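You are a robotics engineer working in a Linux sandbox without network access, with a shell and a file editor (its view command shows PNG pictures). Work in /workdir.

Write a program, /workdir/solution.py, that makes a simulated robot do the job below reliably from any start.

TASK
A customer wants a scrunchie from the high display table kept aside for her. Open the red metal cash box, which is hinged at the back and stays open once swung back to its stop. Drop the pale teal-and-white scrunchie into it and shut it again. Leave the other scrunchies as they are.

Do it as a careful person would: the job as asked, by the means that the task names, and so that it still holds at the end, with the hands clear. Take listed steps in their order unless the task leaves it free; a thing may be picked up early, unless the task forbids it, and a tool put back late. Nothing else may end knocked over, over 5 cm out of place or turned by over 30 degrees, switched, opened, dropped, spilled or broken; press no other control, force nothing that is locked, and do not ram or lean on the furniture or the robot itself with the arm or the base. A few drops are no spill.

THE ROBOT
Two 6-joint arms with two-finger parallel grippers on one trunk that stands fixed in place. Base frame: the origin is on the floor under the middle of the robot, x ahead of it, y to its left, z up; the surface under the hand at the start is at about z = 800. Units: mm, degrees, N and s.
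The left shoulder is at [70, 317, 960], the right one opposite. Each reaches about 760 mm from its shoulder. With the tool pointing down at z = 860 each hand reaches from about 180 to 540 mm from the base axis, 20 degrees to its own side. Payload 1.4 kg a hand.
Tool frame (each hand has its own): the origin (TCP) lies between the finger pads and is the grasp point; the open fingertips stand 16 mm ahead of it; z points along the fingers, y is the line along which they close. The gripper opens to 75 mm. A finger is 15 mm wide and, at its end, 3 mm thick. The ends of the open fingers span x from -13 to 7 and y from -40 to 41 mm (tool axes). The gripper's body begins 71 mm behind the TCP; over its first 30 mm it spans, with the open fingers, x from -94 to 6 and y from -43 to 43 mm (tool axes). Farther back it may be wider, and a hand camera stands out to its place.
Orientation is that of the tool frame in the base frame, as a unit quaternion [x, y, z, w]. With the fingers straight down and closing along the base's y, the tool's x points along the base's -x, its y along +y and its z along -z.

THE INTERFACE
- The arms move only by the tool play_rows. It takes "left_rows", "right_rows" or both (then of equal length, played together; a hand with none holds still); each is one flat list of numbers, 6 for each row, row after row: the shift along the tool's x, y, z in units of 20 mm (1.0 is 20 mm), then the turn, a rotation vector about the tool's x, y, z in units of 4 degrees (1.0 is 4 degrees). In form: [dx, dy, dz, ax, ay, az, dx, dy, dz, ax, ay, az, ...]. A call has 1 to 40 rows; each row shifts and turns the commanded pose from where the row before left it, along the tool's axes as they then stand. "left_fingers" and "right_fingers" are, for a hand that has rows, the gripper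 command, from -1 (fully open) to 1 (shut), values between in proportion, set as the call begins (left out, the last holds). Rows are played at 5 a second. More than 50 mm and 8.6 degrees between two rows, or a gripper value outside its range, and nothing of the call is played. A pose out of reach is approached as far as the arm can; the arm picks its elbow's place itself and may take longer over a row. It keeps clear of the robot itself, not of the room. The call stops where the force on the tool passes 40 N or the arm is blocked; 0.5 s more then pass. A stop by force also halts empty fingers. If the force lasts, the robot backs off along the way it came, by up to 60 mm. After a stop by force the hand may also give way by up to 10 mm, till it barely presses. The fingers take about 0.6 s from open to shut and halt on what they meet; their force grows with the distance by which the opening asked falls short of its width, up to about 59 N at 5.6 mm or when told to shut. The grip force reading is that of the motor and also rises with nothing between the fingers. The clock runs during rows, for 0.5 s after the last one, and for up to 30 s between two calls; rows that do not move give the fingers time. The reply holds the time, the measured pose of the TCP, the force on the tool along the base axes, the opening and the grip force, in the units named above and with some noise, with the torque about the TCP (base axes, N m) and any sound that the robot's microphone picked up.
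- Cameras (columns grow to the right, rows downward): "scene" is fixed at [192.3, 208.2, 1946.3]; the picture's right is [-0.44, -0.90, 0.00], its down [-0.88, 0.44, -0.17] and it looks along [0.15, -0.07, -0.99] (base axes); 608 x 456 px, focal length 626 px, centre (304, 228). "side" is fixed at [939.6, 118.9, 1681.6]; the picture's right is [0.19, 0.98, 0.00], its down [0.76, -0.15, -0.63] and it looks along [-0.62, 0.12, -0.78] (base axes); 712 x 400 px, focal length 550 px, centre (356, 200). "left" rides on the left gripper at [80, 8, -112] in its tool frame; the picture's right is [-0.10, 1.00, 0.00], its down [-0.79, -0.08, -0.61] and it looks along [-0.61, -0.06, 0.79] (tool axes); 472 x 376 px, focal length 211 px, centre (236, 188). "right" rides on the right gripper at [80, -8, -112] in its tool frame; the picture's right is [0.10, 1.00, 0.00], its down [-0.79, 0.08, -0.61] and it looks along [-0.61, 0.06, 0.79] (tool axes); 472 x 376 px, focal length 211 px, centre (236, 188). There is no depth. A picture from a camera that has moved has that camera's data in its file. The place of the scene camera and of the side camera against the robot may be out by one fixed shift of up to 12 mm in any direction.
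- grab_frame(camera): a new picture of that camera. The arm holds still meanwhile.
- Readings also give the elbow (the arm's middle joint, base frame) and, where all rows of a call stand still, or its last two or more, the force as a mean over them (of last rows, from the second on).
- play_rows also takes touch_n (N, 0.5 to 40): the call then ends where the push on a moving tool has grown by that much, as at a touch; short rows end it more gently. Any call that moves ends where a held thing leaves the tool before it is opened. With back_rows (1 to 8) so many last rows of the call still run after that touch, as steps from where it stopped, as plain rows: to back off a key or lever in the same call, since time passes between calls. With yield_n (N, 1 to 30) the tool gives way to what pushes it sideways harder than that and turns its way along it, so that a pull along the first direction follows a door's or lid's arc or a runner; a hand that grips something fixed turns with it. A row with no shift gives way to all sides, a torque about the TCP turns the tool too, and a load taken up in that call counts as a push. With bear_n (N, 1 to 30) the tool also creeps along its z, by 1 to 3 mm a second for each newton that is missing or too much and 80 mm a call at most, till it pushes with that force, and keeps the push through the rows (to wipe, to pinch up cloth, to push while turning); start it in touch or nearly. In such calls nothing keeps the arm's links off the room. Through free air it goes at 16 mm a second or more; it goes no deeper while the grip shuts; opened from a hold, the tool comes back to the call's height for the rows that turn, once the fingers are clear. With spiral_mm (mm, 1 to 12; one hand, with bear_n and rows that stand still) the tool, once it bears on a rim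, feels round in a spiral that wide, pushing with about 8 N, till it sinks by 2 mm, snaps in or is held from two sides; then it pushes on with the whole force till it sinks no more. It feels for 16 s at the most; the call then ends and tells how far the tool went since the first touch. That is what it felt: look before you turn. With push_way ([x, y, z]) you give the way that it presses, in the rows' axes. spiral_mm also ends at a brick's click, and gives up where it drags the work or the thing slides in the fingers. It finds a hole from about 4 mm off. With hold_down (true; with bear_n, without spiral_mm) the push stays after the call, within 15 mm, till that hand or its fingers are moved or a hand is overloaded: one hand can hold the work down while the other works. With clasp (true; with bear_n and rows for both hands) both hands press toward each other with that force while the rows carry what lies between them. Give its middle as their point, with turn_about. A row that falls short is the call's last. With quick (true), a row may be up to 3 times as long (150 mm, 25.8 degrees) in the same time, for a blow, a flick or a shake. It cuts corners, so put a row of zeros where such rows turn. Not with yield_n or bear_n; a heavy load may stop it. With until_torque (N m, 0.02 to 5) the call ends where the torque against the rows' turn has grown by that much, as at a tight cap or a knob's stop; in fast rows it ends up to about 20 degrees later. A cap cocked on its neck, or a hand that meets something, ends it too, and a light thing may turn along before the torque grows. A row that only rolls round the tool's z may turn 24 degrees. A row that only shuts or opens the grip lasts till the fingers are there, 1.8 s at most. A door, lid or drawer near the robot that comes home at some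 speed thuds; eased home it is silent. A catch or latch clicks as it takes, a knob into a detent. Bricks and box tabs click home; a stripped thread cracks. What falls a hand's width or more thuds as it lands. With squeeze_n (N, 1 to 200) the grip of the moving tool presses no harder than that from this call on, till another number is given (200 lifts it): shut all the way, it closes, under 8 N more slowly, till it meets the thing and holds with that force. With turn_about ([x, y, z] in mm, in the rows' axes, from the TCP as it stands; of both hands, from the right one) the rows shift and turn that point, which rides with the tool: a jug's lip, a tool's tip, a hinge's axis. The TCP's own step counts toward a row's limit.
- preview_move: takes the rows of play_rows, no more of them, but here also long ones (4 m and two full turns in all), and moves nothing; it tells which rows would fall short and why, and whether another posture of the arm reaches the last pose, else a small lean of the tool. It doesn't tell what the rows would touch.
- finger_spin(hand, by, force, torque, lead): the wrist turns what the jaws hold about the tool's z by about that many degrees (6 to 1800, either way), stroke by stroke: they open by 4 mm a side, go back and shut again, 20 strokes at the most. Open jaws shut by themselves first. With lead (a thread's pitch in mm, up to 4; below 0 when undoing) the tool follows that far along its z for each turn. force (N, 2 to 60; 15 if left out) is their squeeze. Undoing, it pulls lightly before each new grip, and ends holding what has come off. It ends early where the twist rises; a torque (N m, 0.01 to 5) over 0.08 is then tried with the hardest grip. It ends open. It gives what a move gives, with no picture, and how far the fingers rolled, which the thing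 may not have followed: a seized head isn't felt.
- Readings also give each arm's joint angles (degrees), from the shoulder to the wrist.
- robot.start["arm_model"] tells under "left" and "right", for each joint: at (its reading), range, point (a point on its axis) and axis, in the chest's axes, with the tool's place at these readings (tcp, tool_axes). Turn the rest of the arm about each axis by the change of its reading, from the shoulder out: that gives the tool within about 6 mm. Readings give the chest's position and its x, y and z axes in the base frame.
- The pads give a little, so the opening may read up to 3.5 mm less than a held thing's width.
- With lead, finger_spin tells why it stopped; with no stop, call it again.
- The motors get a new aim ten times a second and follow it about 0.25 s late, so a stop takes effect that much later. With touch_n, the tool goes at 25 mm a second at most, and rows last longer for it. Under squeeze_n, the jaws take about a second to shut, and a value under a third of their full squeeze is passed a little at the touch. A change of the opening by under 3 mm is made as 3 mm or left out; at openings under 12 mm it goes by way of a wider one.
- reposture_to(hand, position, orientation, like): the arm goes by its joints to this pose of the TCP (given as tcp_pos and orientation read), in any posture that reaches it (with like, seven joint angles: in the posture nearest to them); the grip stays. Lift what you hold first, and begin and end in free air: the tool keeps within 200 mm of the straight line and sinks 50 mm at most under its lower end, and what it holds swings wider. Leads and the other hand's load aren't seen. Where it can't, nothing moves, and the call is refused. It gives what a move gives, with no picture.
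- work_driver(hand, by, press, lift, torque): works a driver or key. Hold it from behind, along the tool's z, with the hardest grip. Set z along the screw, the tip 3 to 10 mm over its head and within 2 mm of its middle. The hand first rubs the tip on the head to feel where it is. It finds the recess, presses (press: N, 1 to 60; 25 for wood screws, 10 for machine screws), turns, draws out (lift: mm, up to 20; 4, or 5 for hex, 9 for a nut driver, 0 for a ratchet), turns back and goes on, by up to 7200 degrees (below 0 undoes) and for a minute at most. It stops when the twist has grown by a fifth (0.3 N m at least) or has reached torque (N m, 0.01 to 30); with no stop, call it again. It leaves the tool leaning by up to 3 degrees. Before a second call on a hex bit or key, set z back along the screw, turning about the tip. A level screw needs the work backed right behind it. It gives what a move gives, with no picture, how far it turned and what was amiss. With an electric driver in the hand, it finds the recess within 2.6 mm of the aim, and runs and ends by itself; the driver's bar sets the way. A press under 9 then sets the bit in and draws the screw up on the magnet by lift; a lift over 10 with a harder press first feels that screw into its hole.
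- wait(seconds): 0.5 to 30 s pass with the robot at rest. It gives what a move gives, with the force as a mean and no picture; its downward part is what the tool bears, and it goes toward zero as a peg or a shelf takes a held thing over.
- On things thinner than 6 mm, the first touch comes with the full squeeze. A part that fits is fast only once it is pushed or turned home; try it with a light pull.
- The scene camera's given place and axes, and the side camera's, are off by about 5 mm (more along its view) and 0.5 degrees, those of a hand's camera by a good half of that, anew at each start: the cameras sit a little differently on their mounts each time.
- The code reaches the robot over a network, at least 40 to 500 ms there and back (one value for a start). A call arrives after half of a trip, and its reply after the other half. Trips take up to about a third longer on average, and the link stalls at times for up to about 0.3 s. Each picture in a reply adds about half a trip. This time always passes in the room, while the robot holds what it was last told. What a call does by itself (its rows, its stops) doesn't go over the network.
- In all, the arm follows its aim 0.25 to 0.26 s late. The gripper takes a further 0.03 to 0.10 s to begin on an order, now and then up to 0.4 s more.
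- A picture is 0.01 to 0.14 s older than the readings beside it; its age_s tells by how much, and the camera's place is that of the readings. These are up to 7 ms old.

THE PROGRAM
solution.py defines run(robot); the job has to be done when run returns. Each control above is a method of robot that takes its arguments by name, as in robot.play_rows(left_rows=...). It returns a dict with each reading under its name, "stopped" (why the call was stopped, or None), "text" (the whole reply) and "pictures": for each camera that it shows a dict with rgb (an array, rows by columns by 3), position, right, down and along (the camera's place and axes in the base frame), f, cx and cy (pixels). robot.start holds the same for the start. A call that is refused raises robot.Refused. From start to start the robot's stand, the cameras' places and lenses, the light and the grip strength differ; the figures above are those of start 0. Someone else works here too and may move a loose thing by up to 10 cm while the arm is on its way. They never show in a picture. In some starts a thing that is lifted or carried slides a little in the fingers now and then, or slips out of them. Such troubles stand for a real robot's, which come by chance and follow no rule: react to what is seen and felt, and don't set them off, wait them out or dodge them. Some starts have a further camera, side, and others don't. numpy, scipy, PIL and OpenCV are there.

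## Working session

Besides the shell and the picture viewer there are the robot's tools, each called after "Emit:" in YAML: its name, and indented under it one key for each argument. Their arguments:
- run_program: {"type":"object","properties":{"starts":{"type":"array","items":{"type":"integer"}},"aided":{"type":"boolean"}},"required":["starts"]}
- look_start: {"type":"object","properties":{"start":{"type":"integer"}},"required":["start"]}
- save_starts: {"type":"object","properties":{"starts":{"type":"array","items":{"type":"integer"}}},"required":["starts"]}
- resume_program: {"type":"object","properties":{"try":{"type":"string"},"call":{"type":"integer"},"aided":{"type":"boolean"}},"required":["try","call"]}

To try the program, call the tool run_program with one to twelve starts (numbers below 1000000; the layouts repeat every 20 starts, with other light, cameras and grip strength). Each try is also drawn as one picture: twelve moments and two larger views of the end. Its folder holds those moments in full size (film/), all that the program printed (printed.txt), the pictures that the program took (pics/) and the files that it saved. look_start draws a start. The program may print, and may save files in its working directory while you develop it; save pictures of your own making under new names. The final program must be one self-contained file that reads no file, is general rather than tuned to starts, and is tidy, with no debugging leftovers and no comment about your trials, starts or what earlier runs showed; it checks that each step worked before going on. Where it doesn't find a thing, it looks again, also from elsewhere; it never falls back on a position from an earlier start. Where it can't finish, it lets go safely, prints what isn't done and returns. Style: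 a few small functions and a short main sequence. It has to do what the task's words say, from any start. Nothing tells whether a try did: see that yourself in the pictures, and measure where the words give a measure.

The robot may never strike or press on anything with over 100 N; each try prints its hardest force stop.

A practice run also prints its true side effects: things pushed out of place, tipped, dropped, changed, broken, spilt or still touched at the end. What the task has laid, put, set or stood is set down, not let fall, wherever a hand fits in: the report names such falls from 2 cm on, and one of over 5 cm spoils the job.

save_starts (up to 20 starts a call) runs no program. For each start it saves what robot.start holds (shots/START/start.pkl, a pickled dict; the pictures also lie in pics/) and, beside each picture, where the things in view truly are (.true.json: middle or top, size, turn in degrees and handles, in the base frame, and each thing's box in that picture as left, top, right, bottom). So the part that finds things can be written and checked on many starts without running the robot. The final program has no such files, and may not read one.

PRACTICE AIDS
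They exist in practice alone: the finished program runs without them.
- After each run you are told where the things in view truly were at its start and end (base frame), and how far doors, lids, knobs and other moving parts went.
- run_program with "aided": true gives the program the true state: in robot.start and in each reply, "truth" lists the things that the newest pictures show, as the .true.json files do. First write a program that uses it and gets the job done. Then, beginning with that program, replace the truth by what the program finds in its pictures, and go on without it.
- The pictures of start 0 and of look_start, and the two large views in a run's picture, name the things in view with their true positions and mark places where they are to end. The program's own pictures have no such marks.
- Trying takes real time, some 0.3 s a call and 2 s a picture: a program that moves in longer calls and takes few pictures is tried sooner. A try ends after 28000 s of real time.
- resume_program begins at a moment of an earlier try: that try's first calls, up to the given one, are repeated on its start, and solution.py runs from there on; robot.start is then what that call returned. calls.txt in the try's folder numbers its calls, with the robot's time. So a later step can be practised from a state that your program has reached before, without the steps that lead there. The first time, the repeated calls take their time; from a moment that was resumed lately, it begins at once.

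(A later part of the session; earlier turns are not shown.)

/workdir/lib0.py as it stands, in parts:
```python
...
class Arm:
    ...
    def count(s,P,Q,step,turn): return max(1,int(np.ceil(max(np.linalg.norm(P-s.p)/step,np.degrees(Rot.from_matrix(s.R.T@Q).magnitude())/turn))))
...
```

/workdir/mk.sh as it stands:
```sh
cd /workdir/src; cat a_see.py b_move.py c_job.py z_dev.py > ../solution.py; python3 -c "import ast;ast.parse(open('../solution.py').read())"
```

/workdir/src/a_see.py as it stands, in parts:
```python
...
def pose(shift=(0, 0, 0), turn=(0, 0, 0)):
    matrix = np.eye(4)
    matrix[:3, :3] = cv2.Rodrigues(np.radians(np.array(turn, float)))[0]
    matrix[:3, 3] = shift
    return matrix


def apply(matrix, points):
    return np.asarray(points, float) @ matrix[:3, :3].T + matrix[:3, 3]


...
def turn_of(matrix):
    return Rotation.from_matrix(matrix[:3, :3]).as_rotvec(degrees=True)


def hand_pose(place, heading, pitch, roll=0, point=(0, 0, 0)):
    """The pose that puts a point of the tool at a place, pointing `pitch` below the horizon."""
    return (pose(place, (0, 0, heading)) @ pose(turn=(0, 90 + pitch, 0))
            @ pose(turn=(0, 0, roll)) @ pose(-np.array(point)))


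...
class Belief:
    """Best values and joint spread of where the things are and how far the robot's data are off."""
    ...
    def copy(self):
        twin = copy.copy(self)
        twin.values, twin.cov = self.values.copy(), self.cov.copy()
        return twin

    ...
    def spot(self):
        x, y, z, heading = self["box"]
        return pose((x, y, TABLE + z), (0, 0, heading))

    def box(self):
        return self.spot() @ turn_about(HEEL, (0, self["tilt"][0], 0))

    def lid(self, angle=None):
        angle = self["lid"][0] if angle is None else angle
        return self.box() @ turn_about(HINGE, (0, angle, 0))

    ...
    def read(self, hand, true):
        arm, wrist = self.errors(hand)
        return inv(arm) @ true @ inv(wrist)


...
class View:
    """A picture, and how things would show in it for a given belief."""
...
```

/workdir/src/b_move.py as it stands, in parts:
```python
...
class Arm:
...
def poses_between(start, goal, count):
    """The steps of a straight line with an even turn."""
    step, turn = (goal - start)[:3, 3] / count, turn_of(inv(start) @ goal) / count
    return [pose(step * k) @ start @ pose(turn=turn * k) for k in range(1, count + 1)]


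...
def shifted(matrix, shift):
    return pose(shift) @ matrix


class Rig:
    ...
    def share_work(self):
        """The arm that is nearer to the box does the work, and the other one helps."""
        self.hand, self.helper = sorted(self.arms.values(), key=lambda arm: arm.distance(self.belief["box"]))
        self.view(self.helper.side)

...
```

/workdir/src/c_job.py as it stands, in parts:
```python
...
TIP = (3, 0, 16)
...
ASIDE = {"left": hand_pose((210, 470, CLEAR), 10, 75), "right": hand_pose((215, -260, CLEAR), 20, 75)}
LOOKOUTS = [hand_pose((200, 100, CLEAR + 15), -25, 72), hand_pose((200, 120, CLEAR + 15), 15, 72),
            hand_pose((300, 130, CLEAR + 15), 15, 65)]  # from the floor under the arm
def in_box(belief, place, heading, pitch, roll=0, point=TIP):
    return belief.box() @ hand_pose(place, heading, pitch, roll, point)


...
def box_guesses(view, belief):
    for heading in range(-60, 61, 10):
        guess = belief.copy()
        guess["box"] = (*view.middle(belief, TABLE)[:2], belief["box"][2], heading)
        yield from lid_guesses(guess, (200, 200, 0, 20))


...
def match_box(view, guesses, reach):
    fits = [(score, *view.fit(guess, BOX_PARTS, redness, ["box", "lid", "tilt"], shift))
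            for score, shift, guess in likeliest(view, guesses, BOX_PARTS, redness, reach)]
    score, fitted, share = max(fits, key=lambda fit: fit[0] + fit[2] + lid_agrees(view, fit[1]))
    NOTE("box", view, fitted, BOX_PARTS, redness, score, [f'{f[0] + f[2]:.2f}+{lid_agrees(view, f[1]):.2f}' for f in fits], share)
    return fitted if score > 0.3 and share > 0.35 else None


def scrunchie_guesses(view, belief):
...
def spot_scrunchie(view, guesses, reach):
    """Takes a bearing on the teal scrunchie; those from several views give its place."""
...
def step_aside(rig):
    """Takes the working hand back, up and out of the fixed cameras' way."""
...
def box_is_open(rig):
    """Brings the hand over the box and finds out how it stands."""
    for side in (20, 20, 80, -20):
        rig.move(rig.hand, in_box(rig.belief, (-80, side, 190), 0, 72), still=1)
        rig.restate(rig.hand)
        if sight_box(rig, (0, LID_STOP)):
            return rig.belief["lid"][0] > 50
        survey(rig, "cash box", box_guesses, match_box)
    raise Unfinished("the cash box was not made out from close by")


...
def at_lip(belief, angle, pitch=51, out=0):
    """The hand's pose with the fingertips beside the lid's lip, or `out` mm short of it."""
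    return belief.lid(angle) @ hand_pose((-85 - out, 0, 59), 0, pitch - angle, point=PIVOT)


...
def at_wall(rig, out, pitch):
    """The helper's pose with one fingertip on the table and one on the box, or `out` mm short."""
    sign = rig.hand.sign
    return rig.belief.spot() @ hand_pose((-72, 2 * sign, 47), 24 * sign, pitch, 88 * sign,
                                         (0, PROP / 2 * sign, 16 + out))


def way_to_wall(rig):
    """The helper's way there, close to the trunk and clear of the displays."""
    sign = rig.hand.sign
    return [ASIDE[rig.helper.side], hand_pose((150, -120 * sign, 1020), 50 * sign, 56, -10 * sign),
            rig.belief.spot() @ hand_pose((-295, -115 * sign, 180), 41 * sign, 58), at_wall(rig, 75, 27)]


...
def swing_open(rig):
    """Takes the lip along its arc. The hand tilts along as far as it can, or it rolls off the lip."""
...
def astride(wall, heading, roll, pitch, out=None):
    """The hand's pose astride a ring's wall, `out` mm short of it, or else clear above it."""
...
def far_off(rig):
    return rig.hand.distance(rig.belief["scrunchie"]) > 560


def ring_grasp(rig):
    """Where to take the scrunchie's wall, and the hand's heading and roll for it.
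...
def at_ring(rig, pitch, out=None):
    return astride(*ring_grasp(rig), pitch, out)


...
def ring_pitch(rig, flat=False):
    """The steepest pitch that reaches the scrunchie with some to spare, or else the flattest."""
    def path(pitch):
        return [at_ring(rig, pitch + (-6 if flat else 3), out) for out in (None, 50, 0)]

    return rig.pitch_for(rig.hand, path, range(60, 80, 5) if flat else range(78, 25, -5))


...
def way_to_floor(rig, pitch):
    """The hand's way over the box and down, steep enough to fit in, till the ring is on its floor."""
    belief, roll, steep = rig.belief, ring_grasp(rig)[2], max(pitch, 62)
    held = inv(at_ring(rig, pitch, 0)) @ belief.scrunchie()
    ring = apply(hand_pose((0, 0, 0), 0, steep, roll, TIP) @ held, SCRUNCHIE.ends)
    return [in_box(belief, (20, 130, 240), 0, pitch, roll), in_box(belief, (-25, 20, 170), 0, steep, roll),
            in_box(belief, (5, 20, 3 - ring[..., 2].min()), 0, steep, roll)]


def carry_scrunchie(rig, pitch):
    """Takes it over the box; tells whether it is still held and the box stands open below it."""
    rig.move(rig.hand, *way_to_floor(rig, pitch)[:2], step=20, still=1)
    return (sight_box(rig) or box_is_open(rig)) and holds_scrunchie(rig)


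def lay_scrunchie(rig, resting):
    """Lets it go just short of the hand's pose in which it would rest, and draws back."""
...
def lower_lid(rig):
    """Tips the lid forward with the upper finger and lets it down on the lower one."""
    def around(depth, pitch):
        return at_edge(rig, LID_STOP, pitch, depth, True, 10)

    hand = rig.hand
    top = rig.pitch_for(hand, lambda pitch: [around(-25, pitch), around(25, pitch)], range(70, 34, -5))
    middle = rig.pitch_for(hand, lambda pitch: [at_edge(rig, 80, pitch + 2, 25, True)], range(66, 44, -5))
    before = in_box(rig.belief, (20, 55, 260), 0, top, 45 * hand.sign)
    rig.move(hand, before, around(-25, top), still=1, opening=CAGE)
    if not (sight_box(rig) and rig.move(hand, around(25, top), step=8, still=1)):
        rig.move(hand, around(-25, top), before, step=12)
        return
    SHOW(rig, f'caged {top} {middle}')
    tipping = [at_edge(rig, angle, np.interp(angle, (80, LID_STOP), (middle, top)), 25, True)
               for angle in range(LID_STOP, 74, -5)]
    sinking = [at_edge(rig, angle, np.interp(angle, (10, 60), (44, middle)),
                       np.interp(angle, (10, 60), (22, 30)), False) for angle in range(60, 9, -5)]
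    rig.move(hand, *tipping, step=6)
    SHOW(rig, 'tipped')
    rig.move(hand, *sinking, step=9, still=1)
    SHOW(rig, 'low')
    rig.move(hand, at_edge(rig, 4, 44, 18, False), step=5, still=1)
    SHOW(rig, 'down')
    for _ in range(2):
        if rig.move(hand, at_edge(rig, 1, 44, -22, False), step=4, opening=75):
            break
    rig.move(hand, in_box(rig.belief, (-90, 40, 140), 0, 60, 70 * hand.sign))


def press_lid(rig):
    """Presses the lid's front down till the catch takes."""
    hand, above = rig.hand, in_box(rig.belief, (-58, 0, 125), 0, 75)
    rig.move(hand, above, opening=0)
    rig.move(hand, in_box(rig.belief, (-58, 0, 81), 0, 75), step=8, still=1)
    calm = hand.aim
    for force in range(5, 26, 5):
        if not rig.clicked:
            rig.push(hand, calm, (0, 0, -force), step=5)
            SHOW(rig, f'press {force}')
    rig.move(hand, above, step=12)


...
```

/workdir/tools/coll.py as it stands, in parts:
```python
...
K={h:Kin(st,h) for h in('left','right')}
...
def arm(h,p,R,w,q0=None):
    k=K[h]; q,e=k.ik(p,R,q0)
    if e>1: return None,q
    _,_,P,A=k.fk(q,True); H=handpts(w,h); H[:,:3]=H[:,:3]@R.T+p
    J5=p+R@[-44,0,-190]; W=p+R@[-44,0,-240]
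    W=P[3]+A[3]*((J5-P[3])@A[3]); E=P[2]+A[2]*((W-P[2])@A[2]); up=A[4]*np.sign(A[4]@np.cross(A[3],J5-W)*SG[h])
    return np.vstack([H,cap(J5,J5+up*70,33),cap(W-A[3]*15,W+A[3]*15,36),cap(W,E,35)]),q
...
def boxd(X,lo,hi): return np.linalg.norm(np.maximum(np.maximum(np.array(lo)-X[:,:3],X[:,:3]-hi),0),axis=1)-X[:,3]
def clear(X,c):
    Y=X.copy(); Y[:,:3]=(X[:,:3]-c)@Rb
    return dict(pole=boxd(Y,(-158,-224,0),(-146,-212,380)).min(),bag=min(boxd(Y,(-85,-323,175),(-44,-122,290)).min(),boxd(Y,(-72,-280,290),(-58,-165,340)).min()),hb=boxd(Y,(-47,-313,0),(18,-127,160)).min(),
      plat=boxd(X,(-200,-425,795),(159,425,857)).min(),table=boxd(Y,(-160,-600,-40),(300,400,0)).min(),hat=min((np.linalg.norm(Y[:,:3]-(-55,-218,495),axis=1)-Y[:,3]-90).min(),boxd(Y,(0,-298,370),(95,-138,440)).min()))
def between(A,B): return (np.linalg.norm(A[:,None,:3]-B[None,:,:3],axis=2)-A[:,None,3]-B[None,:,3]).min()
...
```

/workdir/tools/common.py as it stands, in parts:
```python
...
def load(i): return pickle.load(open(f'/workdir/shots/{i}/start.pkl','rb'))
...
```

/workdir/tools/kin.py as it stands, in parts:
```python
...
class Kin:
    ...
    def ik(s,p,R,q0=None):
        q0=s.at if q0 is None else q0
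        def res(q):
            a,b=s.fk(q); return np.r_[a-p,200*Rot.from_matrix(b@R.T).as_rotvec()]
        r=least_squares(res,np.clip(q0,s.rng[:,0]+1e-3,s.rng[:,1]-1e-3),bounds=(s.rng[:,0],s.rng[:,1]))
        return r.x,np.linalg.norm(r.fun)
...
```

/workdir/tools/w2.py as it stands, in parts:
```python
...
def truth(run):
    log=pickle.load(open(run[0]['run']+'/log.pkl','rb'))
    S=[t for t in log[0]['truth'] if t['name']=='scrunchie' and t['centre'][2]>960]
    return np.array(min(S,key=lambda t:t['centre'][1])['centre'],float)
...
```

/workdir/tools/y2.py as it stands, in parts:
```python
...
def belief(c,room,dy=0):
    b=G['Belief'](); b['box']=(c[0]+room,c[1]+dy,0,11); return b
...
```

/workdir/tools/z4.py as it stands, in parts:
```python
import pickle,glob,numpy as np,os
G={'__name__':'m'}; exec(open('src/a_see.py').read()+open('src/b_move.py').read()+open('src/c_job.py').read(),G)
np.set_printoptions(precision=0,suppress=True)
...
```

```bash
cd /workdir/tools; cat > dry.py <<'E'
import coll,sys
from coll import *
src=''.join(open(f'/workdir/src/{n}.py').read() for n in ('a_see','b_move','c_job'))
S={'SAY':lambda *a:None,'SHOW':lambda rig,t:print('   #',t),'NOTE':lambda *a:None}; exec(src,S)
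globals().update({k:v for k,v in S.items() if k not in ('fingers',) and not k.startswith('__')})
np.set_printoptions(precision=0,suppress=True,linewidth=200)
class Fake(Rig):
    def __init__(s,n):
        st=load(n); s.belief=Belief(); s.arms={k:Arm(k,st) for k in('left','right')}; s.q={k:None for k in s.arms}
        t=[t for t in truth(n) if t['name']=='cash box'][0]; s.belief['box']=(*t['centre'][:2],0,t['yaw']+90)
        s.belief['scrunchie']=apply(s.belief.box(),(83,220,171)); s.c=np.array([*t['centre'][:2],800.])
        coll.Rb=Rot.from_euler('z',t['yaw']+90,degrees=True).as_matrix(); s.view=lambda c:None; s.share_work(); s.body={}; s.tag=''
    def pitch_for(s,arm,path,pitches):
        for p in pitches:
            if all(K[arm.side].ik(T[:3,3],T[:3,:3])[1]<1 for T in path(p)): break
        return p
    def relax(s,*a): pass
    def grip(s,*a,**k): pass
    def move(s,arm,*goals,**o):
        best={}; rng=[]
        for g in goals:
            n=2+int(max(norm((g-arm.read)[:3,3])/40,norm(turn_of(inv(arm.read)@g))/15))
            for T in poses_between(arm.read,g,n):
                A,q=coll.arm(arm.side,T[:3,3],T[:3,:3],60,s.q[arm.side])
                if A is None: A,q=coll.arm(arm.side,T[:3,3],T[:3,:3],60)
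                if A is None: best['UNREACH']=-1; continue
                s.q[arm.side]=q; s.body[arm.side]=A; d=coll.clear(A,s.c); rng.append(q)
                o=s.body.get('left' if arm.side=='right' else 'right')
                if o is not None: d['other']=coll.between(A[::2],o[::2])
                Y=A.copy(); Y[:,:3]=(A[:,:3]-s.c)@coll.Rb
                d['tray']=(np.hypot(np.maximum(np.hypot(Y[:,0]-119,Y[:,1]-273)-134,0),np.maximum(abs(Y[:,2]-130)-16,0))-Y[:,3]).min()
                if s.tag=='lay': d['rim']=min(coll.boxd(Y,(-84,-125,0),(-78,125,53)).min(),coll.boxd(Y,(-84,-125,0),(84,-119,53)).min(),coll.boxd(Y,(-84,119,0),(84,125,53)).min())
                if s.tag in('lay','carry'):
                    Z=A.copy(); Z[:,:3]=apply(inv(s.belief.lid(105)),A[:,:3]); d['lid']=coll.boxd(Z,(-83,-125,53),(83,125,81)).min()
                for k in d: best[k]=min(best.get(k,999),round(d[k]))
            arm.read=arm.aim=g
        r=np.array(rng) if rng else np.zeros((1,6))
        print(f'  {s.tag:8s}{arm.side[0]}',{k:v for k,v in best.items() if v<(45 if k!='table' else 10)},f'el>{r[:,2].min():.0f} j5 {r[:,3].min():.0f}..{r[:,3].max():.0f} j7 {r[:,5].min():.0f}..{r[:,5].max():.0f}')
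        return True
for n in map(int,sys.argv[1:]):
    rig=Fake(n); b=rig.belief; h,o=rig.hand,rig.helper; print('START',n,h.side)
    S['sight_box']=lambda *a:True; S['holds_scrunchie']=lambda r:True
    def T(t): rig.tag=t
    T('aside'); [rig.move(a,ASIDE[k]) for k,a in rig.arms.items()]
    T('lookout'); rig.move(h,*[shifted(l,(*h.foot,0)) for l in LOOKOUTS]); step_aside(rig)
    T('look'); [rig.move(h,in_box(b,(-80,y,190),0,72)) for y in (20,-20,80,20)]
    T('lip'); rig.move(h,at_lip(b,0,out=45),at_lip(b,0))
    keep=b['box'].copy(); b['box']=keep+np.append(b.spot()[:2,0]*np.clip(450-keep[0],0,100),(0,0)); b['tilt']=11
    T('lift'); rig.move(h,at_lip(b,0))
    way=way_to_wall(rig); T('way'); [rig.move(o,w) for w in way[1:]]
    p=rig.pitch_for(o,lambda p:[shifted(at_wall(rig,out,p),(0,0,-8)) for out in(50,0)],(25,27,29,31)); print('   wall pitch',p)
    T('wall'); rig.move(o,at_wall(rig,0,p)); rig.move(o,*way[::-1]); b['box']=keep; b['tilt']=0; b['lid']=22
    T('swing'); rig.move(h,at_lip(b,22,56)); swing_open(rig); b['lid']=105
    T('look'); rig.move(h,shifted(h.read,b.spot()[:3,:3]@(-50,0,15)),in_box(b,(-80,20,190),0,72)); step_aside(rig)
    pitch=ring_pitch(rig); wall,heading,roll=ring_grasp(rig); print('   ring',pitch,heading,roll)
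    T('locate')
    for side in(50,-30): rig.move(h,astride(apply(pose(b['scrunchie'],(0,0,heading)),(-20,side,0)),heading,roll if far_off(rig) else 0,pitch))
    T('pick'); rig.move(h,at_ring(rig,pitch),at_ring(rig,pitch,0),at_ring(rig,pitch))
    T('carry'); carry_scrunchie(rig,pitch); T('lay'); r=way_to_floor(rig,pitch)[-1]; print('   rest',apply(inv(b.box())@r,TIP)); lay_scrunchie(rig,r)
    T('look'); rig.move(h,in_box(b,(-80,20,190),0,72))
    T('shut'); lower_lid(rig); T('look'); rig.move(h,in_box(b,(-80,20,190),0,72))
    T('press'); rig.move(h,in_box(b,(-58,0,125),0,75),in_box(b,(-58,0,81),0,75)); step_aside(rig)
E
time python3 dry.py 55
```

```text
START 55 right
  aside   l {} el>99 j5 59..81 j7 -38..-2
  aside   r {'pole': 33, 'bag': 17} el>101 j5 58..82 j7 -5..9
  lookout r {'pole': 43} el>86 j5 68..85 j7 7..52
  lookout r {'pole': 41} el>91 j5 70..82 j7 -5..7
  look    r {'pole': 36, 'bag': 24, 'hat': 44} el>47 j5 71..83 j7 1..48
  look    r {'bag': 42} el>53 j5 77..81 j7 44..47
  look    r {'UNREACH': -1} el>41 j5 80..86 j7 47..49
  look    r {'UNREACH': -1} el>36 j5 83..88 j7 48..50
  lip     r {} el>67 j5 26..69 j7 49..56
  lift    r {} el>92 j5 35..44 j7 47..48
  way     l {} el>105 j5 60..83 j7 -41..8
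  way     l {} el>89 j5 45..55 j7 -31..-0
  way     l {'other': 42} el>90 j5 -31..42 j7 -19..80
   wall pitch 25
  wall    l {'table': -2, 'other': 20} el>86 j5 -31..-29 j7 80..81
  wall    l {'table': 5, 'other': 29} el>89 j5 -31..83 j7 -41..81
  swing   r {} el>92 j5 44..45 j7 47..48
  swing   r {'pole': 35} el>43 j5 46..77 j7 26..47
   # swing [70, 46, 38]
  look    r {'pole': 39} el>47 j5 44..83 j7 27..48
  look    r {'UNREACH': -1} el>43 j5 86..86 j7 48..48
  look    r {'pole': 36, 'bag': 36, 'hat': 44} el>52 j5 76..86 j7 -5..42
   ring 38 15.293291130256282 -85.0
  locate  r {} el>59 j5 33..78 j7 -78..-7
  locate  r {} el>61 j5 30..32 j7 -84..-80
  pick    r {'tray': -2} el>48 j5 26..30 j7 -83..-81
  carry   r {'bag': 43, 'UNREACH': -1} el>22 j5 33..80 j7 -74..-33
   rest [ 5. 20. 30.]
  lay     r {'bag': 43} el>58 j5 55..64 j7 -35..-34
  lay     r {'bag': 43, 'rim': 36} el>68 j5 48..51 j7 -36..-35
  lay     r {'bag': 43, 'rim': 20} el>71 j5 43..45 j7 -36..-36
   # laid
  lay     r {'bag': 43, 'rim': 26} el>62 j5 45..61 j7 -36..-34
  look    r {} el>42 j5 66..83 j7 -22..48
  shut    r {'UNREACH': -1} el>29 j5 39..63 j7 -60..-26
  shut    r {'pole': 44, 'bag': 41} el>39 j5 39..40 j7 -60..-60
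   # caged 45 61
  shut    r {'bag': 44} el>33 j5 37..63 j7 -60..-49
   # tipped
  shut    r {} el>43 j5 6..59 j7 -49..-46
   # low
  shut    r {} el>106 j5 3..5 j7 -46..-46
   # down
  shut    r {} el>110 j5 4..6 j7 -45..-44
  shut    r {} el>67 j5 20..62 j7 -35..-11
  look    r {} el>47 j5 68..83 j7 -1..48
  press   r {} el>54 j5 59..78 j7 44..47
  press   r {'UNREACH': -1} el>49 j5 61..82 j7 44..44
  press   r {'UNREACH': -1, 'pole': 30, 'bag': 18, 'hat': 26} el>60 j5 77..84 j7 -5..33
real	0m10.346s
user	0m10.152s
sys	0m0.132s
```

```bash
cd /workdir/tools; python3 dry.py 0 1 | grep -v "{} "
```

```text
START 0 left
  look    l {'bag': 42} el>97 j5 69..69 j7 41..44
  lip     l {'plat': 36} el>113 j5 22..60 j7 42..60
  lift    l {'bag': 44} el>119 j5 24..34 j7 35..44
  way     r {'pole': 43} el>112 j5 42..55 j7 10..17
  way     r {'pole': 31, 'bag': 7, 'hb': 38, 'plat': 37, 'other': 42} el>117 j5 -43..32 j7 25..102
   wall pitch 25
  wall    r {'pole': 22, 'bag': 35, 'hb': 8, 'plat': 29, 'table': -2, 'other': 20} el>121 j5 -47..-45 j7 99..101
  wall    r {'pole': 27, 'bag': 7, 'hb': 13, 'plat': 29, 'table': 5, 'other': 29} el>108 j5 -46..82 j7 -5..102
   # swing [78, 70, 66]
   ring 73 11.0 0.0
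  pick    l {'tray': 12} el>64 j5 60..81 j7 -0..-0
   rest [ 5. 20.  4.]
  lay     l {'lid': 43} el>113 j5 35..39 j7 29..30
  lay     l {'lid': 31} el>117 j5 29..32 j7 29..29
   # laid
  lay     l {'lid': 41} el>107 j5 32..50 j7 29..30
   # caged 70 66
   # tipped
   # low
   # down
START 1 left
  look    l {'bag': 42} el>90 j5 66..66 j7 24..27
  lip     l {'plat': 39} el>107 j5 10..55 j7 22..32
  way     r {'pole': 40, 'plat': 38, 'other': 42} el>104 j5 -35..32 j7 27..104
   wall pitch 25
  wall    r {'plat': 33, 'table': -2, 'other': 20} el>105 j5 -37..-36 j7 100..102
  wall    r {'pole': 40, 'plat': 33, 'table': 5, 'other': 29} el>98 j5 -37..82 j7 -5..104
   # swing [78, 66, 54]
   ring 63 11.0 0.0
  pick    l {'tray': 12} el>57 j5 53..71 j7 -8..-7
   rest [ 5. 20.  5.]
   # laid
   # caged 70 66
   # tipped
   # low
   # down
```

```bash
cd /workdir/src; python3 - <<'E'
def sub(s,a,b,n=1):
    assert s.count(a)==n,(a,s.count(a))
    return s.replace(a,b)
s=open('c_job.py').read()
s=sub(s,"(-295, -115 * sign, 180)","(-290, -92 * sign, 180)")
s=sub(s,"for side in (20, 20, 80, -20):","for side in (15, 15, 50, -25):")
s=sub(s,'''    belief, roll, steep = rig.belief, ring_grasp(rig)[2], max(pitch, 62)
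''','''    belief, (_, heading, roll), steep = rig.belief, ring_grasp(rig), max(pitch, 62)
''')
s=sub(s,'''    return [in_box(belief, (20, 130, 240), 0, pitch, roll), in_box(belief, (-25, 20, 170), 0, steep, roll),
''','''    return [in_box(belief, (20, 130, 240), heading - belief["box"][3], pitch, roll),
            in_box(belief, (-25, 20, 170), 0, steep, roll),
''')
s=sub(s,"in_box(rig.belief, (20, 55, 260), 0, top, 45 * hand.sign)","in_box(rig.belief, (0, 45, 255), 0, top, 45 * hand.sign)")
s=sub(s,"in_box(rig.belief, (-58, 0, 125), 0, 75)","in_box(rig.belief, (-58, 0, 125), 0, 70)")
s=sub(s,"in_box(rig.belief, (-58, 0, 81), 0, 75)","in_box(rig.belief, (-58, 0, 81), 0, 70)")
open('c_job.py','w').write(s)
E
cd ../tools; sed -i 's/(20,-20,80,20)/(15,-25,50,15)/; s/(-80,20,190)/(-80,15,190)/g; s/(-58,0,125),0,75/(-58,0,125),0,70/; s/(-58,0,81),0,75/(-58,0,81),0,70/' dry.py; python3 dry.py 55 0 2 1 | grep -E "START|UNREACH|way|wall|': -?[0-9][,}]|': 1[0-9][,}]"
```

```text
START 55 right
  aside   r {'pole': 33, 'bag': 17} el>101 j5 58..82 j7 -5..9
  look    r {'UNREACH': -1} el>44 j5 80..84 j7 46..49
  way     l {} el>105 j5 60..83 j7 -41..8
  way     l {} el>87 j5 45..55 j7 -28..0
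  way     l {'other': 34} el>88 j5 -31..41 j7 -17..80
   wall pitch 25
  wall    l {'table': -2, 'other': 20} el>86 j5 -31..-29 j7 80..81
  wall    l {'table': 5, 'other': 29} el>87 j5 -31..83 j7 -41..81
  look    r {'UNREACH': -1} el>42 j5 85..88 j7 48..48
  pick    r {'tray': -2} el>48 j5 26..30 j7 -83..-81
  shut    r {'UNREACH': -1} el>32 j5 39..87 j7 -60..40
  press   r {'UNREACH': -1} el>49 j5 55..82 j7 45..45
START 0 left
  way     r {} el>112 j5 60..79 j7 -2..8
  way     r {} el>107 j5 42..56 j7 10..18
  way     r {'pole': 40, 'bag': 6, 'hb': 38, 'plat': 37, 'other': 34} el>113 j5 -43..32 j7 26..102
   wall pitch 25
  wall    r {'pole': 22, 'bag': 35, 'hb': 8, 'plat': 29, 'table': -2, 'other': 20} el>121 j5 -47..-45 j7 99..101
  wall    r {'pole': 27, 'bag': 6, 'hb': 13, 'plat': 29, 'table': 5, 'other': 29} el>107 j5 -46..82 j7 -5..102
  pick    l {'tray': 12} el>64 j5 60..81 j7 -0..-0
START 2 left
  way     r {} el>112 j5 60..79 j7 -2..8
  way     r {} el>100 j5 43..55 j7 10..19
  way     r {'pole': 34, 'bag': 42, 'plat': 37, 'other': 34} el>107 j5 -39..32 j7 28..103
   wall pitch 25
  wall    r {'bag': 39, 'hb': 27, 'plat': 29, 'table': -2, 'other': 20} el>114 j5 -42..-41 j7 100..102
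  wall    r {'pole': 34, 'bag': 39, 'hb': 38, 'plat': 29, 'table': 5, 'other': 29} el>100 j5 -42..82 j7 -5..103
  pick    l {'tray': 12} el>61 j5 56..76 j7 -4..-4
START 1 left
  way     r {} el>112 j5 60..79 j7 -2..8
  way     r {} el>92 j5 44..55 j7 10..19
  way     r {'plat': 38, 'other': 34} el>99 j5 -35..33 j7 28..104
   wall pitch 25
  wall    r {'plat': 33, 'table': -2, 'other': 20} el>105 j5 -37..-36 j7 100..102
  wall    r {'plat': 33, 'table': 5, 'other': 29} el>92 j5 -37..82 j7 -5..104
  pick    l {'tray': 12} el>57 j5 53..71 j7 -8..-7
```

```bash
cd /workdir/src; sed -i 's/in_box(rig.belief, (-80, side, 190), 0, 72)/in_box(rig.belief, (-80, side, 190), 0, 68)/' c_job.py; cd ../tools; sed -i 's/,190),0,72/,190),0,68/g' dry.py; python3 dry.py 55 | grep -E "START|UNREACH"; cat > dry2.py <<'E'
import sys; sys.argv=sys.argv[:1]
exec(open('dry.py').read())
for P,hd,pt,rl in (((-290,-92,180),41,58,0),((-310,-105,180),41,58,0),((-310,-105,170),41,52,20),((-305,-105,165),38,48,35),((-320,-115,180),41,55,15)):
  print(P,hd,pt,rl)
  for n in (0,1,55):
    rig=Fake(n); b=rig.belief; h,o=rig.hand,rig.helper; s=h.sign
    keep=b['box'].copy(); b['box']=keep+np.append(b.spot()[:2,0]*np.clip(450-keep[0],0,100),(0,0)); b['tilt']=11
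    h.read=at_lip(b,0); rig.body[h.side]=coll.arm(h.side,h.read[:3,3],h.read[:3,:3],60)[0]
    way=way_to_wall(rig); way[2]=b.spot()@hand_pose((P[0],P[1]*s,P[2]),hd*s,pt,rl*s); o.read=way[0]; rig.tag=str(n); rig.move(o,*way[1:])
E
python3 dry2.py
```

```text
START 55 right
  look    r {'UNREACH': -1} el>46 j5 79..85 j7 49..49
  shut    r {'UNREACH': -1} el>21 j5 39..88 j7 -60..40
  press   r {'UNREACH': -1} el>49 j5 55..82 j7 45..45
(-290, -92, 180) 41 58 0
  0       r {'pole': 40, 'bag': 6, 'hb': 38, 'plat': 37, 'other': 34} el>107 j5 -43..79 j7 -2..102
  1       r {'plat': 38, 'other': 34} el>92 j5 -35..79 j7 -2..104
  55      l {'other': 34} el>87 j5 -31..83 j7 -41..80
(-310, -105, 180) 41 58 0
  0       r {'pole': 32, 'bag': 8, 'hb': 38, 'plat': 37, 'other': 40} el>111 j5 -43..79 j7 -2..102
  1       r {'plat': 38, 'other': 40} el>97 j5 -35..79 j7 -2..104
  55      l {'other': 40} el>93 j5 -31..83 j7 -41..80
(-310, -105, 170) 41 52 20
  0       r {'pole': 23, 'bag': 12, 'hb': 38, 'plat': 37, 'other': 42} el>112 j5 -43..79 j7 -2..102
  1       r {'plat': 38, 'other': 42} el>109 j5 -35..79 j7 -2..104
  55      l {'other': 42} el>100 j5 -31..83 j7 -41..80
(-305, -105, 165) 38 48 35
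  0       r {'pole': 17, 'bag': 15, 'hb': 38, 'plat': 37, 'other': 43} el>112 j5 -43..79 j7 -2..102
  1       r {'plat': 38, 'other': 43} el>112 j5 -35..79 j7 -2..104
  55      l {'other': 43} el>105 j5 -31..83 j7 -41..80
(-320, -115, 180) 41 55 15
  0       r {'pole': 21, 'bag': 12, 'hb': 38, 'plat': 37, 'other': 42} el>112 j5 -43..79 j7 -2..102
  1       r {'plat': 38, 'other': 42} el>106 j5 -35..79 j7 -2..104
  55      l {'other': 42} el>97 j5 -31..83 j7 -41..80
```

```bash
cd /workdir/src; sed -i 's/(-290, -92 \* sign, 180)/(-300, -98 * sign, 180)/' c_job.py; cd ../tools; python3 - <<'E'
s=open('dry.py').read()
s=s.replace("if A is None: best['UNREACH']=-1; continue","if A is None: best['UNREACH']=-1; print('     UNREACH',apply(inv(s.belief.box())@T,TIP),q,round(K[arm.side].ik(T[:3,3],T[:3,:3])[1],1)); continue")
open('dry.py','w').write(s)
E
python3 dry.py 55 | grep -E "START|UNREACH"
```

```text
START 55 right
     UNREACH [-87.  15. 229.] [ 17.  35.  42.  88. 107.  49.] 1.2
  look    r {'UNREACH': -1} el>46 j5 79..85 j7 49..49
     UNREACH [-16.  39. 242.] [ 21.  53.  14.  88. 123.  11.] 2.6
     UNREACH [  0.  45. 255.] [ 21.  53.  14.  83. 126.   0.] 2.9
  shut    r {'UNREACH': -1} el>21 j5 39..88 j7 -60..40
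     UNREACH [-65.  -0. 229.] [ 13.  37.  40.  88. 104.  45.] 4.6
  press   r {'UNREACH': -1} el>49 j5 55..82 j7 45..45
```

```bash
cd /workdir/src; python3 - <<'E'
s=open('c_job.py').read()
a="    before = in_box(rig.belief, (0, 45, 255), 0, top, 45 * hand.sign)\n"
assert a in s
s=s.replace(a,"    before = shifted(around(-25, top), rig.belief.box()[:3, :3] @ (-110, -5, 35))\n")
open('c_job.py','w').write(s)
E
cd ../tools; python3 dry.py 55 0 1 | grep -E "START|UNREACH|shut.*': "; cd ..; sh mk.sh; cat > /tmp/t_sv.py <<'E'
import sys,pickle,glob,json,os
import numpy as np
src=open('/workdir/src/a_see.py').read()+open('/workdir/src/b_move.py').read()+open('/workdir/src/c_job.py').read()
N=[]
def NOTE(what,view,fitted,parts,colour,score,shift,share): N.append((round(score,2),round(share,2)))
exec(src)
sys.path.insert(0,'/workdir/tools'); from common import truth
np.set_printoptions(precision=0,suppress=True,linewidth=200)
from multiprocessing import Pool
def one(d):
    st=pickle.load(open(d+'/start.pkl','rb')); n=int(d.split('/')[-1]); o=str(n)
    t=[t for t in truth(n) if t['name']=='cash box'][0]; B=pose((*t['centre'][:2],800),(0,0,t['yaw']+90)); ring=apply(B,(83,220,171))
    for cam in ('scene','side'):
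        if cam not in st['pictures']: continue
        N.clear(); v=View(cam,st['pictures'][cam]); b=Belief(); f=match_box(v,box_guesses(v,b),400)
        if f is None: o+=f' | {cam} NOBOX {N}'; f=b; f['box']=(*t['centre'][:2],0,t['yaw']+90)
        g=spot_scrunchie(v,scrunchie_guesses(v,f),400)
        e=f['box']-(*t['centre'][:2],0,t['yaw']+90); bad=abs(e).max()>14 or f['lid'][0]>10 or g is None or norm((g['scrunchie']-ring)[:2])>45
        o+=f" | {cam} {'BAD' if bad else ''} {e} {N[0]} {None if g is None else g['scrunchie']-ring} {N[1][0]}"
    return o
with Pool(os.cpu_count()) as p: R=p.map(one,sorted(glob.glob('/workdir/shots/*'),key=lambda p:int(p.split('/')[-1])))
for r in R:
    if 'BAD' in r or 'NOBOX' in r or int(r.split()[0])%20==15: print(r)
print(len(R))
E
time OMP_NUM_THREADS=1 python3 /tmp/t_sv.py
```

```text
START 55 right
     UNREACH [-87.  15. 229.] [ 17.  35.  42.  88. 107.  49.] 1.2
  look    r {'UNREACH': -1} el>46 j5 79..85 j7 49..49
  shut    r {'bag': 36} el>51 j5 37..76 j7 -60..37
  shut    r {'pole': 44, 'bag': 41} el>39 j5 39..40 j7 -60..-60
  shut    r {'bag': 44} el>33 j5 37..63 j7 -60..-49
     UNREACH [-65.  -0. 229.] [ 13.  37.  40.  88. 104.  45.] 4.6
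  press   r {'UNREACH': -1} el>49 j5 55..82 j7 45..45
START 0 left
START 1 left
0 | scene BAD [16.  3. -0.  0.] (0.85, np.float64(0.95)) [  41.    8. -149.] 1.02 | side BAD [16. 10.  2.  0.] (0.55, np.float64(0.67)) [ -89.   68. -151.] 0.82
1 | scene BAD [-2. -2. -1.  0.] (0.75, np.float64(0.94)) [  84.   -1. -143.] 0.78 | side BAD [-0.  5. -0.  0.] (0.56, np.float64(1.0)) [-120.   -1. -162.] 0.79
2 | scene BAD [ 13. -10.  -1.  -1.] (0.79, np.float64(0.86)) [ 43. -27. -67.] 1.05 | side BAD [-35.  -3.  -3.   0.] (0.57, np.float64(0.64)) [-29.   3. -11.] 0.98
3 | scene BAD [16. -1. -2. -0.] (0.82, np.float64(1.0)) [ 42.  -3. -69.] 0.93 | side BAD [-47.  -8.  -4.   1.] (0.55, np.float64(0.57)) [-75.   5.  -9.] 0.84
4 | scene BAD [-7. 11. -0.  0.] (0.84, np.float64(0.99)) [  60.  -46. -147.] 0.81 | side BAD [  3. -26.  -5.   0.] (0.61, np.float64(0.79)) [ 21. -25. -17.] 0.87
5 | scene BAD [ 3.  0. -0.  1.] (0.87, np.float64(0.73)) [  50.  -18. -150.] 0.86 | side  [ 4.  4. -1.  0.] (0.56, np.float64(0.79)) [ -6.  -2. -13.] 0.99
6 | scene  [ 1. -9. -1.  0.] (0.79, np.float64(0.78)) [ 25.  18. -64.] 0.9 | side BAD [ 14. -24.   1.  -1.] (0.53, np.float64(0.71)) [-35. -13. -85.] 0.9
7 | scene  [-12.   1.  -0.   0.] (0.74, np.float64(0.99)) [-33.   0. -76.] 1.04 | side BAD [ 5. -2. -1.  2.] (0.67, np.float64(0.43)) [ 120.  -44. -139.] 0.95
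8 | scene BAD [  3. -11.  -0.  -0.] (0.8, np.float64(0.97)) [  61.   10. -144.] 0.97 | side BAD [ -9. -12.   0.  -4.] (0.43, np.float64(0.38)) [ 119.  -74. -143.] 0.9
9 | scene BAD [ 3.  3. -0.  0.] (0.83, np.float64(0.95)) [  43.   25. -145.] 1.04 | side  [ 2.  7. -1.  0.] (0.68, np.float64(0.9)) [ -6.  -1. -17.] 1.0
10 | scene  [ 7. -6.  0. -0.] (0.83, np.float64(0.72)) [  -6.  -10. -145.] 1.06 | side BAD [ 27. -34.   3.  -0.] (0.54, np.float64(0.46)) [ 31. -19.  -5.] 0.97
11 | scene BAD [-4.  7. -1.  0.] (0.77, np.float64(0.96)) [  53.  -16. -149.] 0.85 | side BAD [-15. -43.  -4.  -0.] (0.53, np.float64(0.54)) [ -85. -242. -189.] 0.51
13 | scene BAD [17.  9. -2.  1.] (0.83, np.float64(0.84)) [  84.  -34. -147.] 0.95 | side BAD [-34.  -4.   2.   1.] (0.48, np.float64(0.45)) [ -1.  -3. -15.] 0.94
16 | scene  [-10.   1.  -1.   0.] (0.83, np.float64(0.97)) [  40.   -0. -146.] 0.88 | side BAD [ 3.  2. -2.  0.] (0.82, np.float64(0.82)) [  79.  -64. -155.] 0.92
17 | scene BAD [ -5. -21.   1.  -0.] (0.82, np.float64(0.99)) [  26.   -9. -150.] 1.05 | side BAD [ 23. -22.   2.  -1.] (0.51, np.float64(0.72)) [ 23. -23. -10.] 1.0
18 | scene BAD [ 5. -5. -0.  0.] (0.84, np.float64(0.91)) [  69.  -23. -145.] 0.99 | side BAD [  3. -29.  -2.   0.] (0.52, np.float64(0.67)) [-117. -291. -192.] 0.71
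19 | scene  [-2.  2.  0. -0.] (0.77, np.float64(0.99)) [ 25. -19. -71.] 0.98 | side BAD [-6. 28.  0.  1.] (0.55, np.float64(0.72)) [-2. 25. -4.] 0.84
20 | scene  [-1.  4. -1.  1.] (0.78, np.float64(0.99)) [  34.   13. -153.] 0.98 | side NOBOX [(0.63, np.float64(0.32))] | side  [0. 0. 0. 0.] (0.63, np.float64(0.32)) [-18. -19. -24.] 0.74
21 | scene BAD [-2. -4. -1.  0.] (0.82, np.float64(0.98)) [  58.  -39. -145.] 0.95 | side BAD [14. 16. -1. -0.] (0.6, np.float64(0.82)) [  7. -14. -25.] 0.71
22 | scene BAD [13. -7. -0.  0.] (0.84, np.float64(0.93)) [  48.   -6. -147.] 0.99 | side BAD [  0. -19.  -2.   4.] (0.69, np.float64(0.5)) [ 114. -100. -149.] 0.9
24 | scene BAD [  7. -12.  -0.   0.] (0.81, np.float64(0.96)) [  52.  -24. -149.] 1.05 | side NOBOX [(0.48, np.float64(0.29))] | side  [0. 0. 0. 0.] (0.48, np.float64(0.29)) [-26. -27. -23.] 0.82
25 | scene BAD [ -4. -23.   1.  -0.] (0.83, np.float64(0.98)) [  35.   22. -148.] 0.91 | side BAD [-32. -13.  -1.  -2.] (0.52, np.float64(0.68)) [-50. -28.  -7.] 0.98
26 | scene NOBOX [(0.6, np.float64(0.07))] | scene BAD [0. 0. 0. 0.] (0.6, np.float64(0.07)) [  34.   88. -146.] 1.0 | side BAD [ -44. -134.   -5.  -91.] (0.57, np.float64(0.42)) [-102. -313. -194.] 0.76
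27 | scene BAD [-7.  9. -1.  1.] (0.81, np.float64(0.88)) [  34.  -43. -147.] 0.99 | side NOBOX [(0.56, np.float64(0.11))] | side BAD [0. 0. 0. 0.] (0.56, np.float64(0.11)) [-28. -45. -38.] 0.64
30 | scene BAD [-2.  9. -1.  0.] (0.8, np.float64(0.88)) [  63.  -15. -145.] 0.9 | side NOBOX [(0.53, np.float64(0.2))] | side  [0. 0. 0. 0.] (0.53, np.float64(0.2)) [-24.  -0. -15.] 0.95
31 | scene BAD [ 5.  0.  1. -0.] (0.77, np.float64(0.69)) [  54.   50. -139.] 0.72 | side BAD [-24. -18.  -1.  -1.] (0.68, np.float64(0.76)) [ -96.  -15. -159.] 1.06
32 | scene BAD [  9. -12.   0.   0.] (0.77, np.float64(0.94)) [  78.    6. -143.] 0.9 | side NOBOX [(0.47, np.float64(0.13))] | side  [0. 0. 0. 0.] (0.47, np.float64(0.13)) [-29. -21. -15.] 0.86
33 | scene BAD [ 4.  7. -0.  0.] (0.79, np.float64(0.99)) [  56.   -0. -146.] 0.88 | side BAD [16.  4.  1.  0.] (0.61, np.float64(0.84)) [ 11. -14. -17.] 0.83
34 | scene BAD [ 1. -4. -1.  1.] (0.76, np.float64(0.71)) [  64.  -15. -154.] 0.96 | side  [ -6. -10.  -0.  -5.] (0.65, np.float64(0.36)) [ -3. -25. -18.] 0.94
36 | scene BAD [ 20. -12.  -0.   1.] (0.85, np.float64(0.77)) [  88.  -28. -142.] 0.88 | side NOBOX [(0.49, np.float64(0.2))] | side BAD [0. 0. 0. 0.] (0.49, np.float64(0.2)) [-20. -49. -32.] 0.65
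37 | scene BAD [-17.  10.  -0.   1.] (0.8, np.float64(0.88)) [ -48.   68. -148.] 0.8 | side BAD [ -3. -17.  -3.  -0.] (0.55, np.float64(0.76)) [ 17. -32. -17.] 0.81
39 | scene BAD [-7. 27. -1.  1.] (0.83, np.float64(0.81)) [  26.  -19. -149.] 0.69 | side BAD [-8. -8. -1. -0.] (0.52, np.float64(0.7)) [-31. -41. -31.] 0.63
55 | scene  [-11.  11.  -0.  -0.] (0.62, np.float64(0.71)) [  37.  -15. -152.] 0.86 | side BAD [-138.  -70.   -6.   91.] (0.6, np.float64(0.38)) [-361. -202. -196.] 0.9
75 | scene BAD [12. -9. -1.  0.] (0.62, np.float64(0.72)) [  52.  -24. -151.] 0.79 | side BAD [-35. -47.  -1.   1.] (0.58, np.float64(0.4)) [-43. -43. -36.] 0.67
155 | scene BAD [-14.  -3.  -1.   0.] (0.53, np.float64(0.75)) [  33.   33. -150.] 0.94 | side BAD [-63. -14.   0.  91.] (0.59, np.float64(0.47)) [-62.  14. -23.] 0.93
175 | scene NOBOX [(0.39, np.float64(0.24))] | scene BAD [0. 0. 0. 0.] (0.39, np.float64(0.24)) [  83.   22. -143.] 0.86 | side BAD [-47. -48.  -6.   0.] (0.61, np.float64(0.67)) [-168. -190. -186.] 0.56
255 | scene BAD [ 8.  9. -2.  0.] (0.64, np.float64(0.72)) [  47.   -8. -151.] 0.98 | side NOBOX [(0.51, np.float64(0.33))] | side  [0. 0. 0. 0.] (0.51, np.float64(0.33)) [-27.  22. -16.] 0.87
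1000 | scene BAD [ 7.  2. -1.  1.] (0.85, np.float64(0.77)) [  74.   -5. -148.] 1.04 | side BAD [11.  6.  1.  0.] (0.55, np.float64(0.72)) [23.  0. -4.] 1.0
1001 | scene BAD [ 3. 15.  1.  0.] (0.75, np.float64(1.0)) [  46.  -13. -150.] 0.97 | side BAD [ 13. -35.   1.   0.] (0.56, np.float64(0.44)) [ 11. -34. -31.] 0.87
1002 | scene BAD [  4. -14.  -1.  -0.] (0.8, np.float64(0.92)) [  75.  -26. -146.] 0.71 | side BAD [ -7. -21.  -0.  -1.] (0.55, np.float64(0.35)) [-100.   -2.  -84.] 0.92
1004 | scene BAD [9. 2. 1. 0.] (0.81, np.float64(0.98)) [  63.  -26. -149.] 0.81 | side BAD [29. 13.  1. -0.] (0.47, np.float64(0.57)) [-52.  11. -88.] 0.8
1005 | scene BAD [18. -7.  1.  0.] (0.85, np.float64(0.99)) [ 10. -11.   0.] 1.18 | side BAD [-36.  -2.  -3.  -0.] (0.61, np.float64(0.69)) [-32.   7. -10.] 0.84
1007 | scene BAD [18.  3. -2.  0.] (0.81, np.float64(0.85)) [  98.  -32. -143.] 0.97 | side BAD [  4. -81.  -5.  -0.] (0.58, np.float64(0.62)) [   5. -294. -192.] 0.52
1008 | scene BAD [12. 15.  1.  0.] (0.81, np.float64(0.86)) [  81.   -5. -147.] 0.99 | side NOBOX [(0.57, np.float64(0.19))] | side  [0. 0. 0. 0.] (0.57, np.float64(0.19)) [ -5.  -9. -16.] 0.87
1009 | scene  [12. 10. -0.  0.] (0.76, np.float64(0.91)) [ 43.   7. -77.] 1.01 | side BAD [-36.   7.  -5.   0.] (0.55, np.float64(0.42)) [-38.  21.  -2.] 0.9
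1010 | scene  [ 2.  2. -0.  0.] (0.83, np.float64(0.95)) [  29.  -22. -148.] 1.01 | side BAD [-55.  -6.  -2.  -1.] (0.53, np.float64(0.44)) [-34.   1.  -6.] 0.91
1011 | scene BAD [-9.  1. -0.  0.] (0.77, np.float64(1.0)) [  49.  -22. -148.] 0.95 | side BAD [-16.   3.  -1.   0.] (0.64, np.float64(1.0)) [-111.   63. -150.] 0.89
1012 | scene  [-11.   8.   0.  -0.] (0.85, np.float64(0.96)) [  21.  -25. -149.] 1.0 | side NOBOX [(0.48, np.float64(0.19))] | side  [0. 0. 0. 0.] (0.48, np.float64(0.19)) [-13.   8. -10.] 0.98
1013 | scene BAD [-14.  -8.  -1.   0.] (0.85, np.float64(0.92)) [  6.  10. -68.] 0.97 | side BAD [ -5. -15.  -1.  -0.] (0.66, np.float64(0.76)) [ -81.   67. -148.] 1.09
1014 | scene BAD [-4.  3. -1.  0.] (0.79, np.float64(0.92)) [  49.  -36. -144.] 0.86 | side BAD [-33. -19.  -5.  -1.] (0.54, np.float64(0.37)) [-42.  -6.  -7.] 0.94
1016 | scene BAD [-16. -10.  -1.   0.] (0.82, np.float64(0.96)) [  50.  -14. -146.] 1.03 | side BAD [  3. -55.  -3.   3.] (0.59, np.float64(0.55)) [ 121. -139. -150.] 1.18
1017 | scene  [-13.   2.   1.   0.] (0.82, np.float64(0.96)) [  11.   10. -150.] 0.99 | side BAD [-0. -3.  1. -0.] (0.52, np.float64(0.76)) [-49.  -4. -86.] 0.81
1018 | scene BAD [10. -5. -2.  1.] (0.84, np.float64(0.72)) [  54.  -38. -147.] 0.95 | side BAD [-37. -14.   1.   1.] (0.51, np.float64(0.45)) [-47.  -4. -87.] 0.99
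1019 | scene  [-10.  -5.  -1.  -0.] (0.7, np.float64(0.65)) [  12.   21. -140.] 0.8 | side BAD [-44. -15.   1.   1.] (0.49, np.float64(0.43)) [-61. -13. -88.] 0.94
2000 | scene BAD [-2. -4.  1. -0.] (0.83, np.float64(1.0)) [  48.   -0. -149.] 0.92 | side BAD [-4. -7. -0.  0.] (0.62, np.float64(1.0)) [-118.   -2. -161.] 0.71
2002 | scene  [-5.  5. -1. -1.] (0.81, np.float64(0.99)) [  31.   13. -151.] 0.8 | side BAD [-7.  2. -1.  1.] (0.71, np.float64(0.76)) [-43. -32. -93.] 0.93
2004 | scene BAD [  2. -10.   0.   0.] (0.8, np.float64(0.69)) [  50.   31. -140.] 0.91 | side BAD [ 11. -11.  -1.   0.] (0.5, np.float64(0.47)) [ 128.  -53. -137.] 1.04
2005 | scene BAD [-1. 13. -0.  0.] (0.81, np.float64(0.94)) [  78.  -24. -145.] 0.76 | side NOBOX [(0.48, np.float64(0.21))] | side  [0. 0. 0. 0.] (0.48, np.float64(0.21)) [-29.  -6. -19.] 0.85
2006 | scene BAD [-5. -8. -1.  0.] (0.86, np.float64(0.87)) [  50.  -21. -148.] 0.93 | side BAD [ -7. -53.  -2.  -0.] (0.54, np.float64(0.42)) [-17. -57. -29.] 0.59
2007 | scene  [-12.  -3.  -0.  -0.] (0.81, np.float64(0.97)) [  41.    2. -145.] 0.83 | side BAD [-34.   2.   1.  -0.] (0.61, np.float64(0.72)) [-14. -10.  -2.] 1.04
2008 | scene  [ 6. -0. -0.  0.] (0.86, np.float64(0.96)) [  30.  -11. -149.] 0.86 | side BAD [ -1. -10.  -0.   0.] (0.69, np.float64(0.87)) [-22. -46. -93.] 0.74
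2010 | scene BAD [ 0. 17.  0.  0.] (0.86, np.float64(0.96)) [  10.  -22. -150.] 0.97 | side BAD [37. 15.  2.  1.] (0.48, np.float64(0.57)) [-23.  42. -77.] 0.81
2011 | scene  [12. -2. -1.  0.] (0.79, np.float64(0.76)) [ 36.  23. -60.] 0.83 | side NOBOX [(0.46, np.float64(0.32))] | side  [0. 0. 0. 0.] (0.46, np.float64(0.32)) [-37. -18. -20.] 0.76
2012 | scene BAD [ 12. -14.  -1.  -0.] (0.82, np.float64(0.98)) [  65.  -17. -145.] 0.95 | side BAD [ 15. -71.  -0.  -0.] (0.58, np.float64(0.48)) [-13. -42. -29.] 0.81
2013 | scene BAD [-5. -6. -1. -0.] (0.81, np.float64(0.96)) [  61.   25. -141.] 0.81 | side BAD [-10. -28.  -2.  -1.] (0.51, np.float64(0.39)) [-94.   0. -83.] 0.94
2014 | scene BAD [ 6. -0. -0. -1.] (0.85, np.float64(0.96)) [  57.  -31. -148.] 0.99 | side NOBOX [(0.52, np.float64(0.33))] | side  [0. 0. 0. 0.] (0.52, np.float64(0.33)) [ -4.  -6. -14.] 0.97
2016 | scene BAD [-9. -2. -0. -0.] (0.74, np.float64(0.99)) [  61.  -26. -146.] 1.03 | side BAD [-28.   3.   1.   0.] (0.6, np.float64(0.77)) [-11.  -4.  -2.] 1.1
2017 | scene  [-5. -9. -2.  0.] (0.65, np.float64(0.66)) [  12.   25. -139.] 0.64 | side BAD [-57. -19.  -5.  -0.] (0.52, np.float64(0.53)) [-174.   38.  -76.] 0.84
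2018 | scene  [ 6. 14.  1.  1.] (0.81, np.float64(0.87)) [  44.   -4. -155.] 1.14 | side BAD [ 23. -11.   0.  -5.] (0.5, np.float64(0.36)) [18. -6. -9.] 0.95
2019 | scene  [-4. -3.  1.  1.] (0.77, np.float64(0.81)) [ 30.  14. -63.] 0.89 | side BAD [-4. -4. -0. -0.] (0.57, np.float64(0.78)) [-19. -42. -29.] 0.91
2035 | scene BAD [-3.  4. -3. -1.] (0.62, np.float64(0.57)) [ 28. -42. -81.] 0.94 | side NOBOX [(0.51, np.float64(0.24))] | side  [0. 0. 0. 0.] (0.51, np.float64(0.24)) [-15.  13. -14.] 1.0
4015 | scene BAD [ -7. -15.  -0.   1.] (0.69, np.float64(0.92)) [-18.  -5. -83.] 1.01 | side BAD [-66. -21.  -1.  91.] (0.54, np.float64(0.44)) [-63.   6. -30.] 0.93
6015 | scene  [-4. -2. -2. -2.] (0.62, np.float64(0.52)) [ 3. -8. -2.] 1.09 | side BAD [-1.  6. -1. -2.] (0.4, np.float64(0.45)) [  90. -135. -125.] 0.75
7015 | scene  [ 1. 11. -1.  0.] (0.7, np.float64(0.89)) [ -0.  27. -80.] 0.95 | side BAD [ 3. -6. -2. -1.] (0.56, np.float64(0.55)) [  56. -121. -137.] 0.83
8015 | scene BAD [-13.  -6.  -3.  -1.] (0.62, np.float64(0.57)) [  37.  -48. -152.] 0.94 | side BAD [  4. -59.  -4.  -2.] (0.5, np.float64(0.52)) [  80. -187. -128.] 1.01
78
real	2m25.981s
user	4m25.925s
sys	0m13.565s
```

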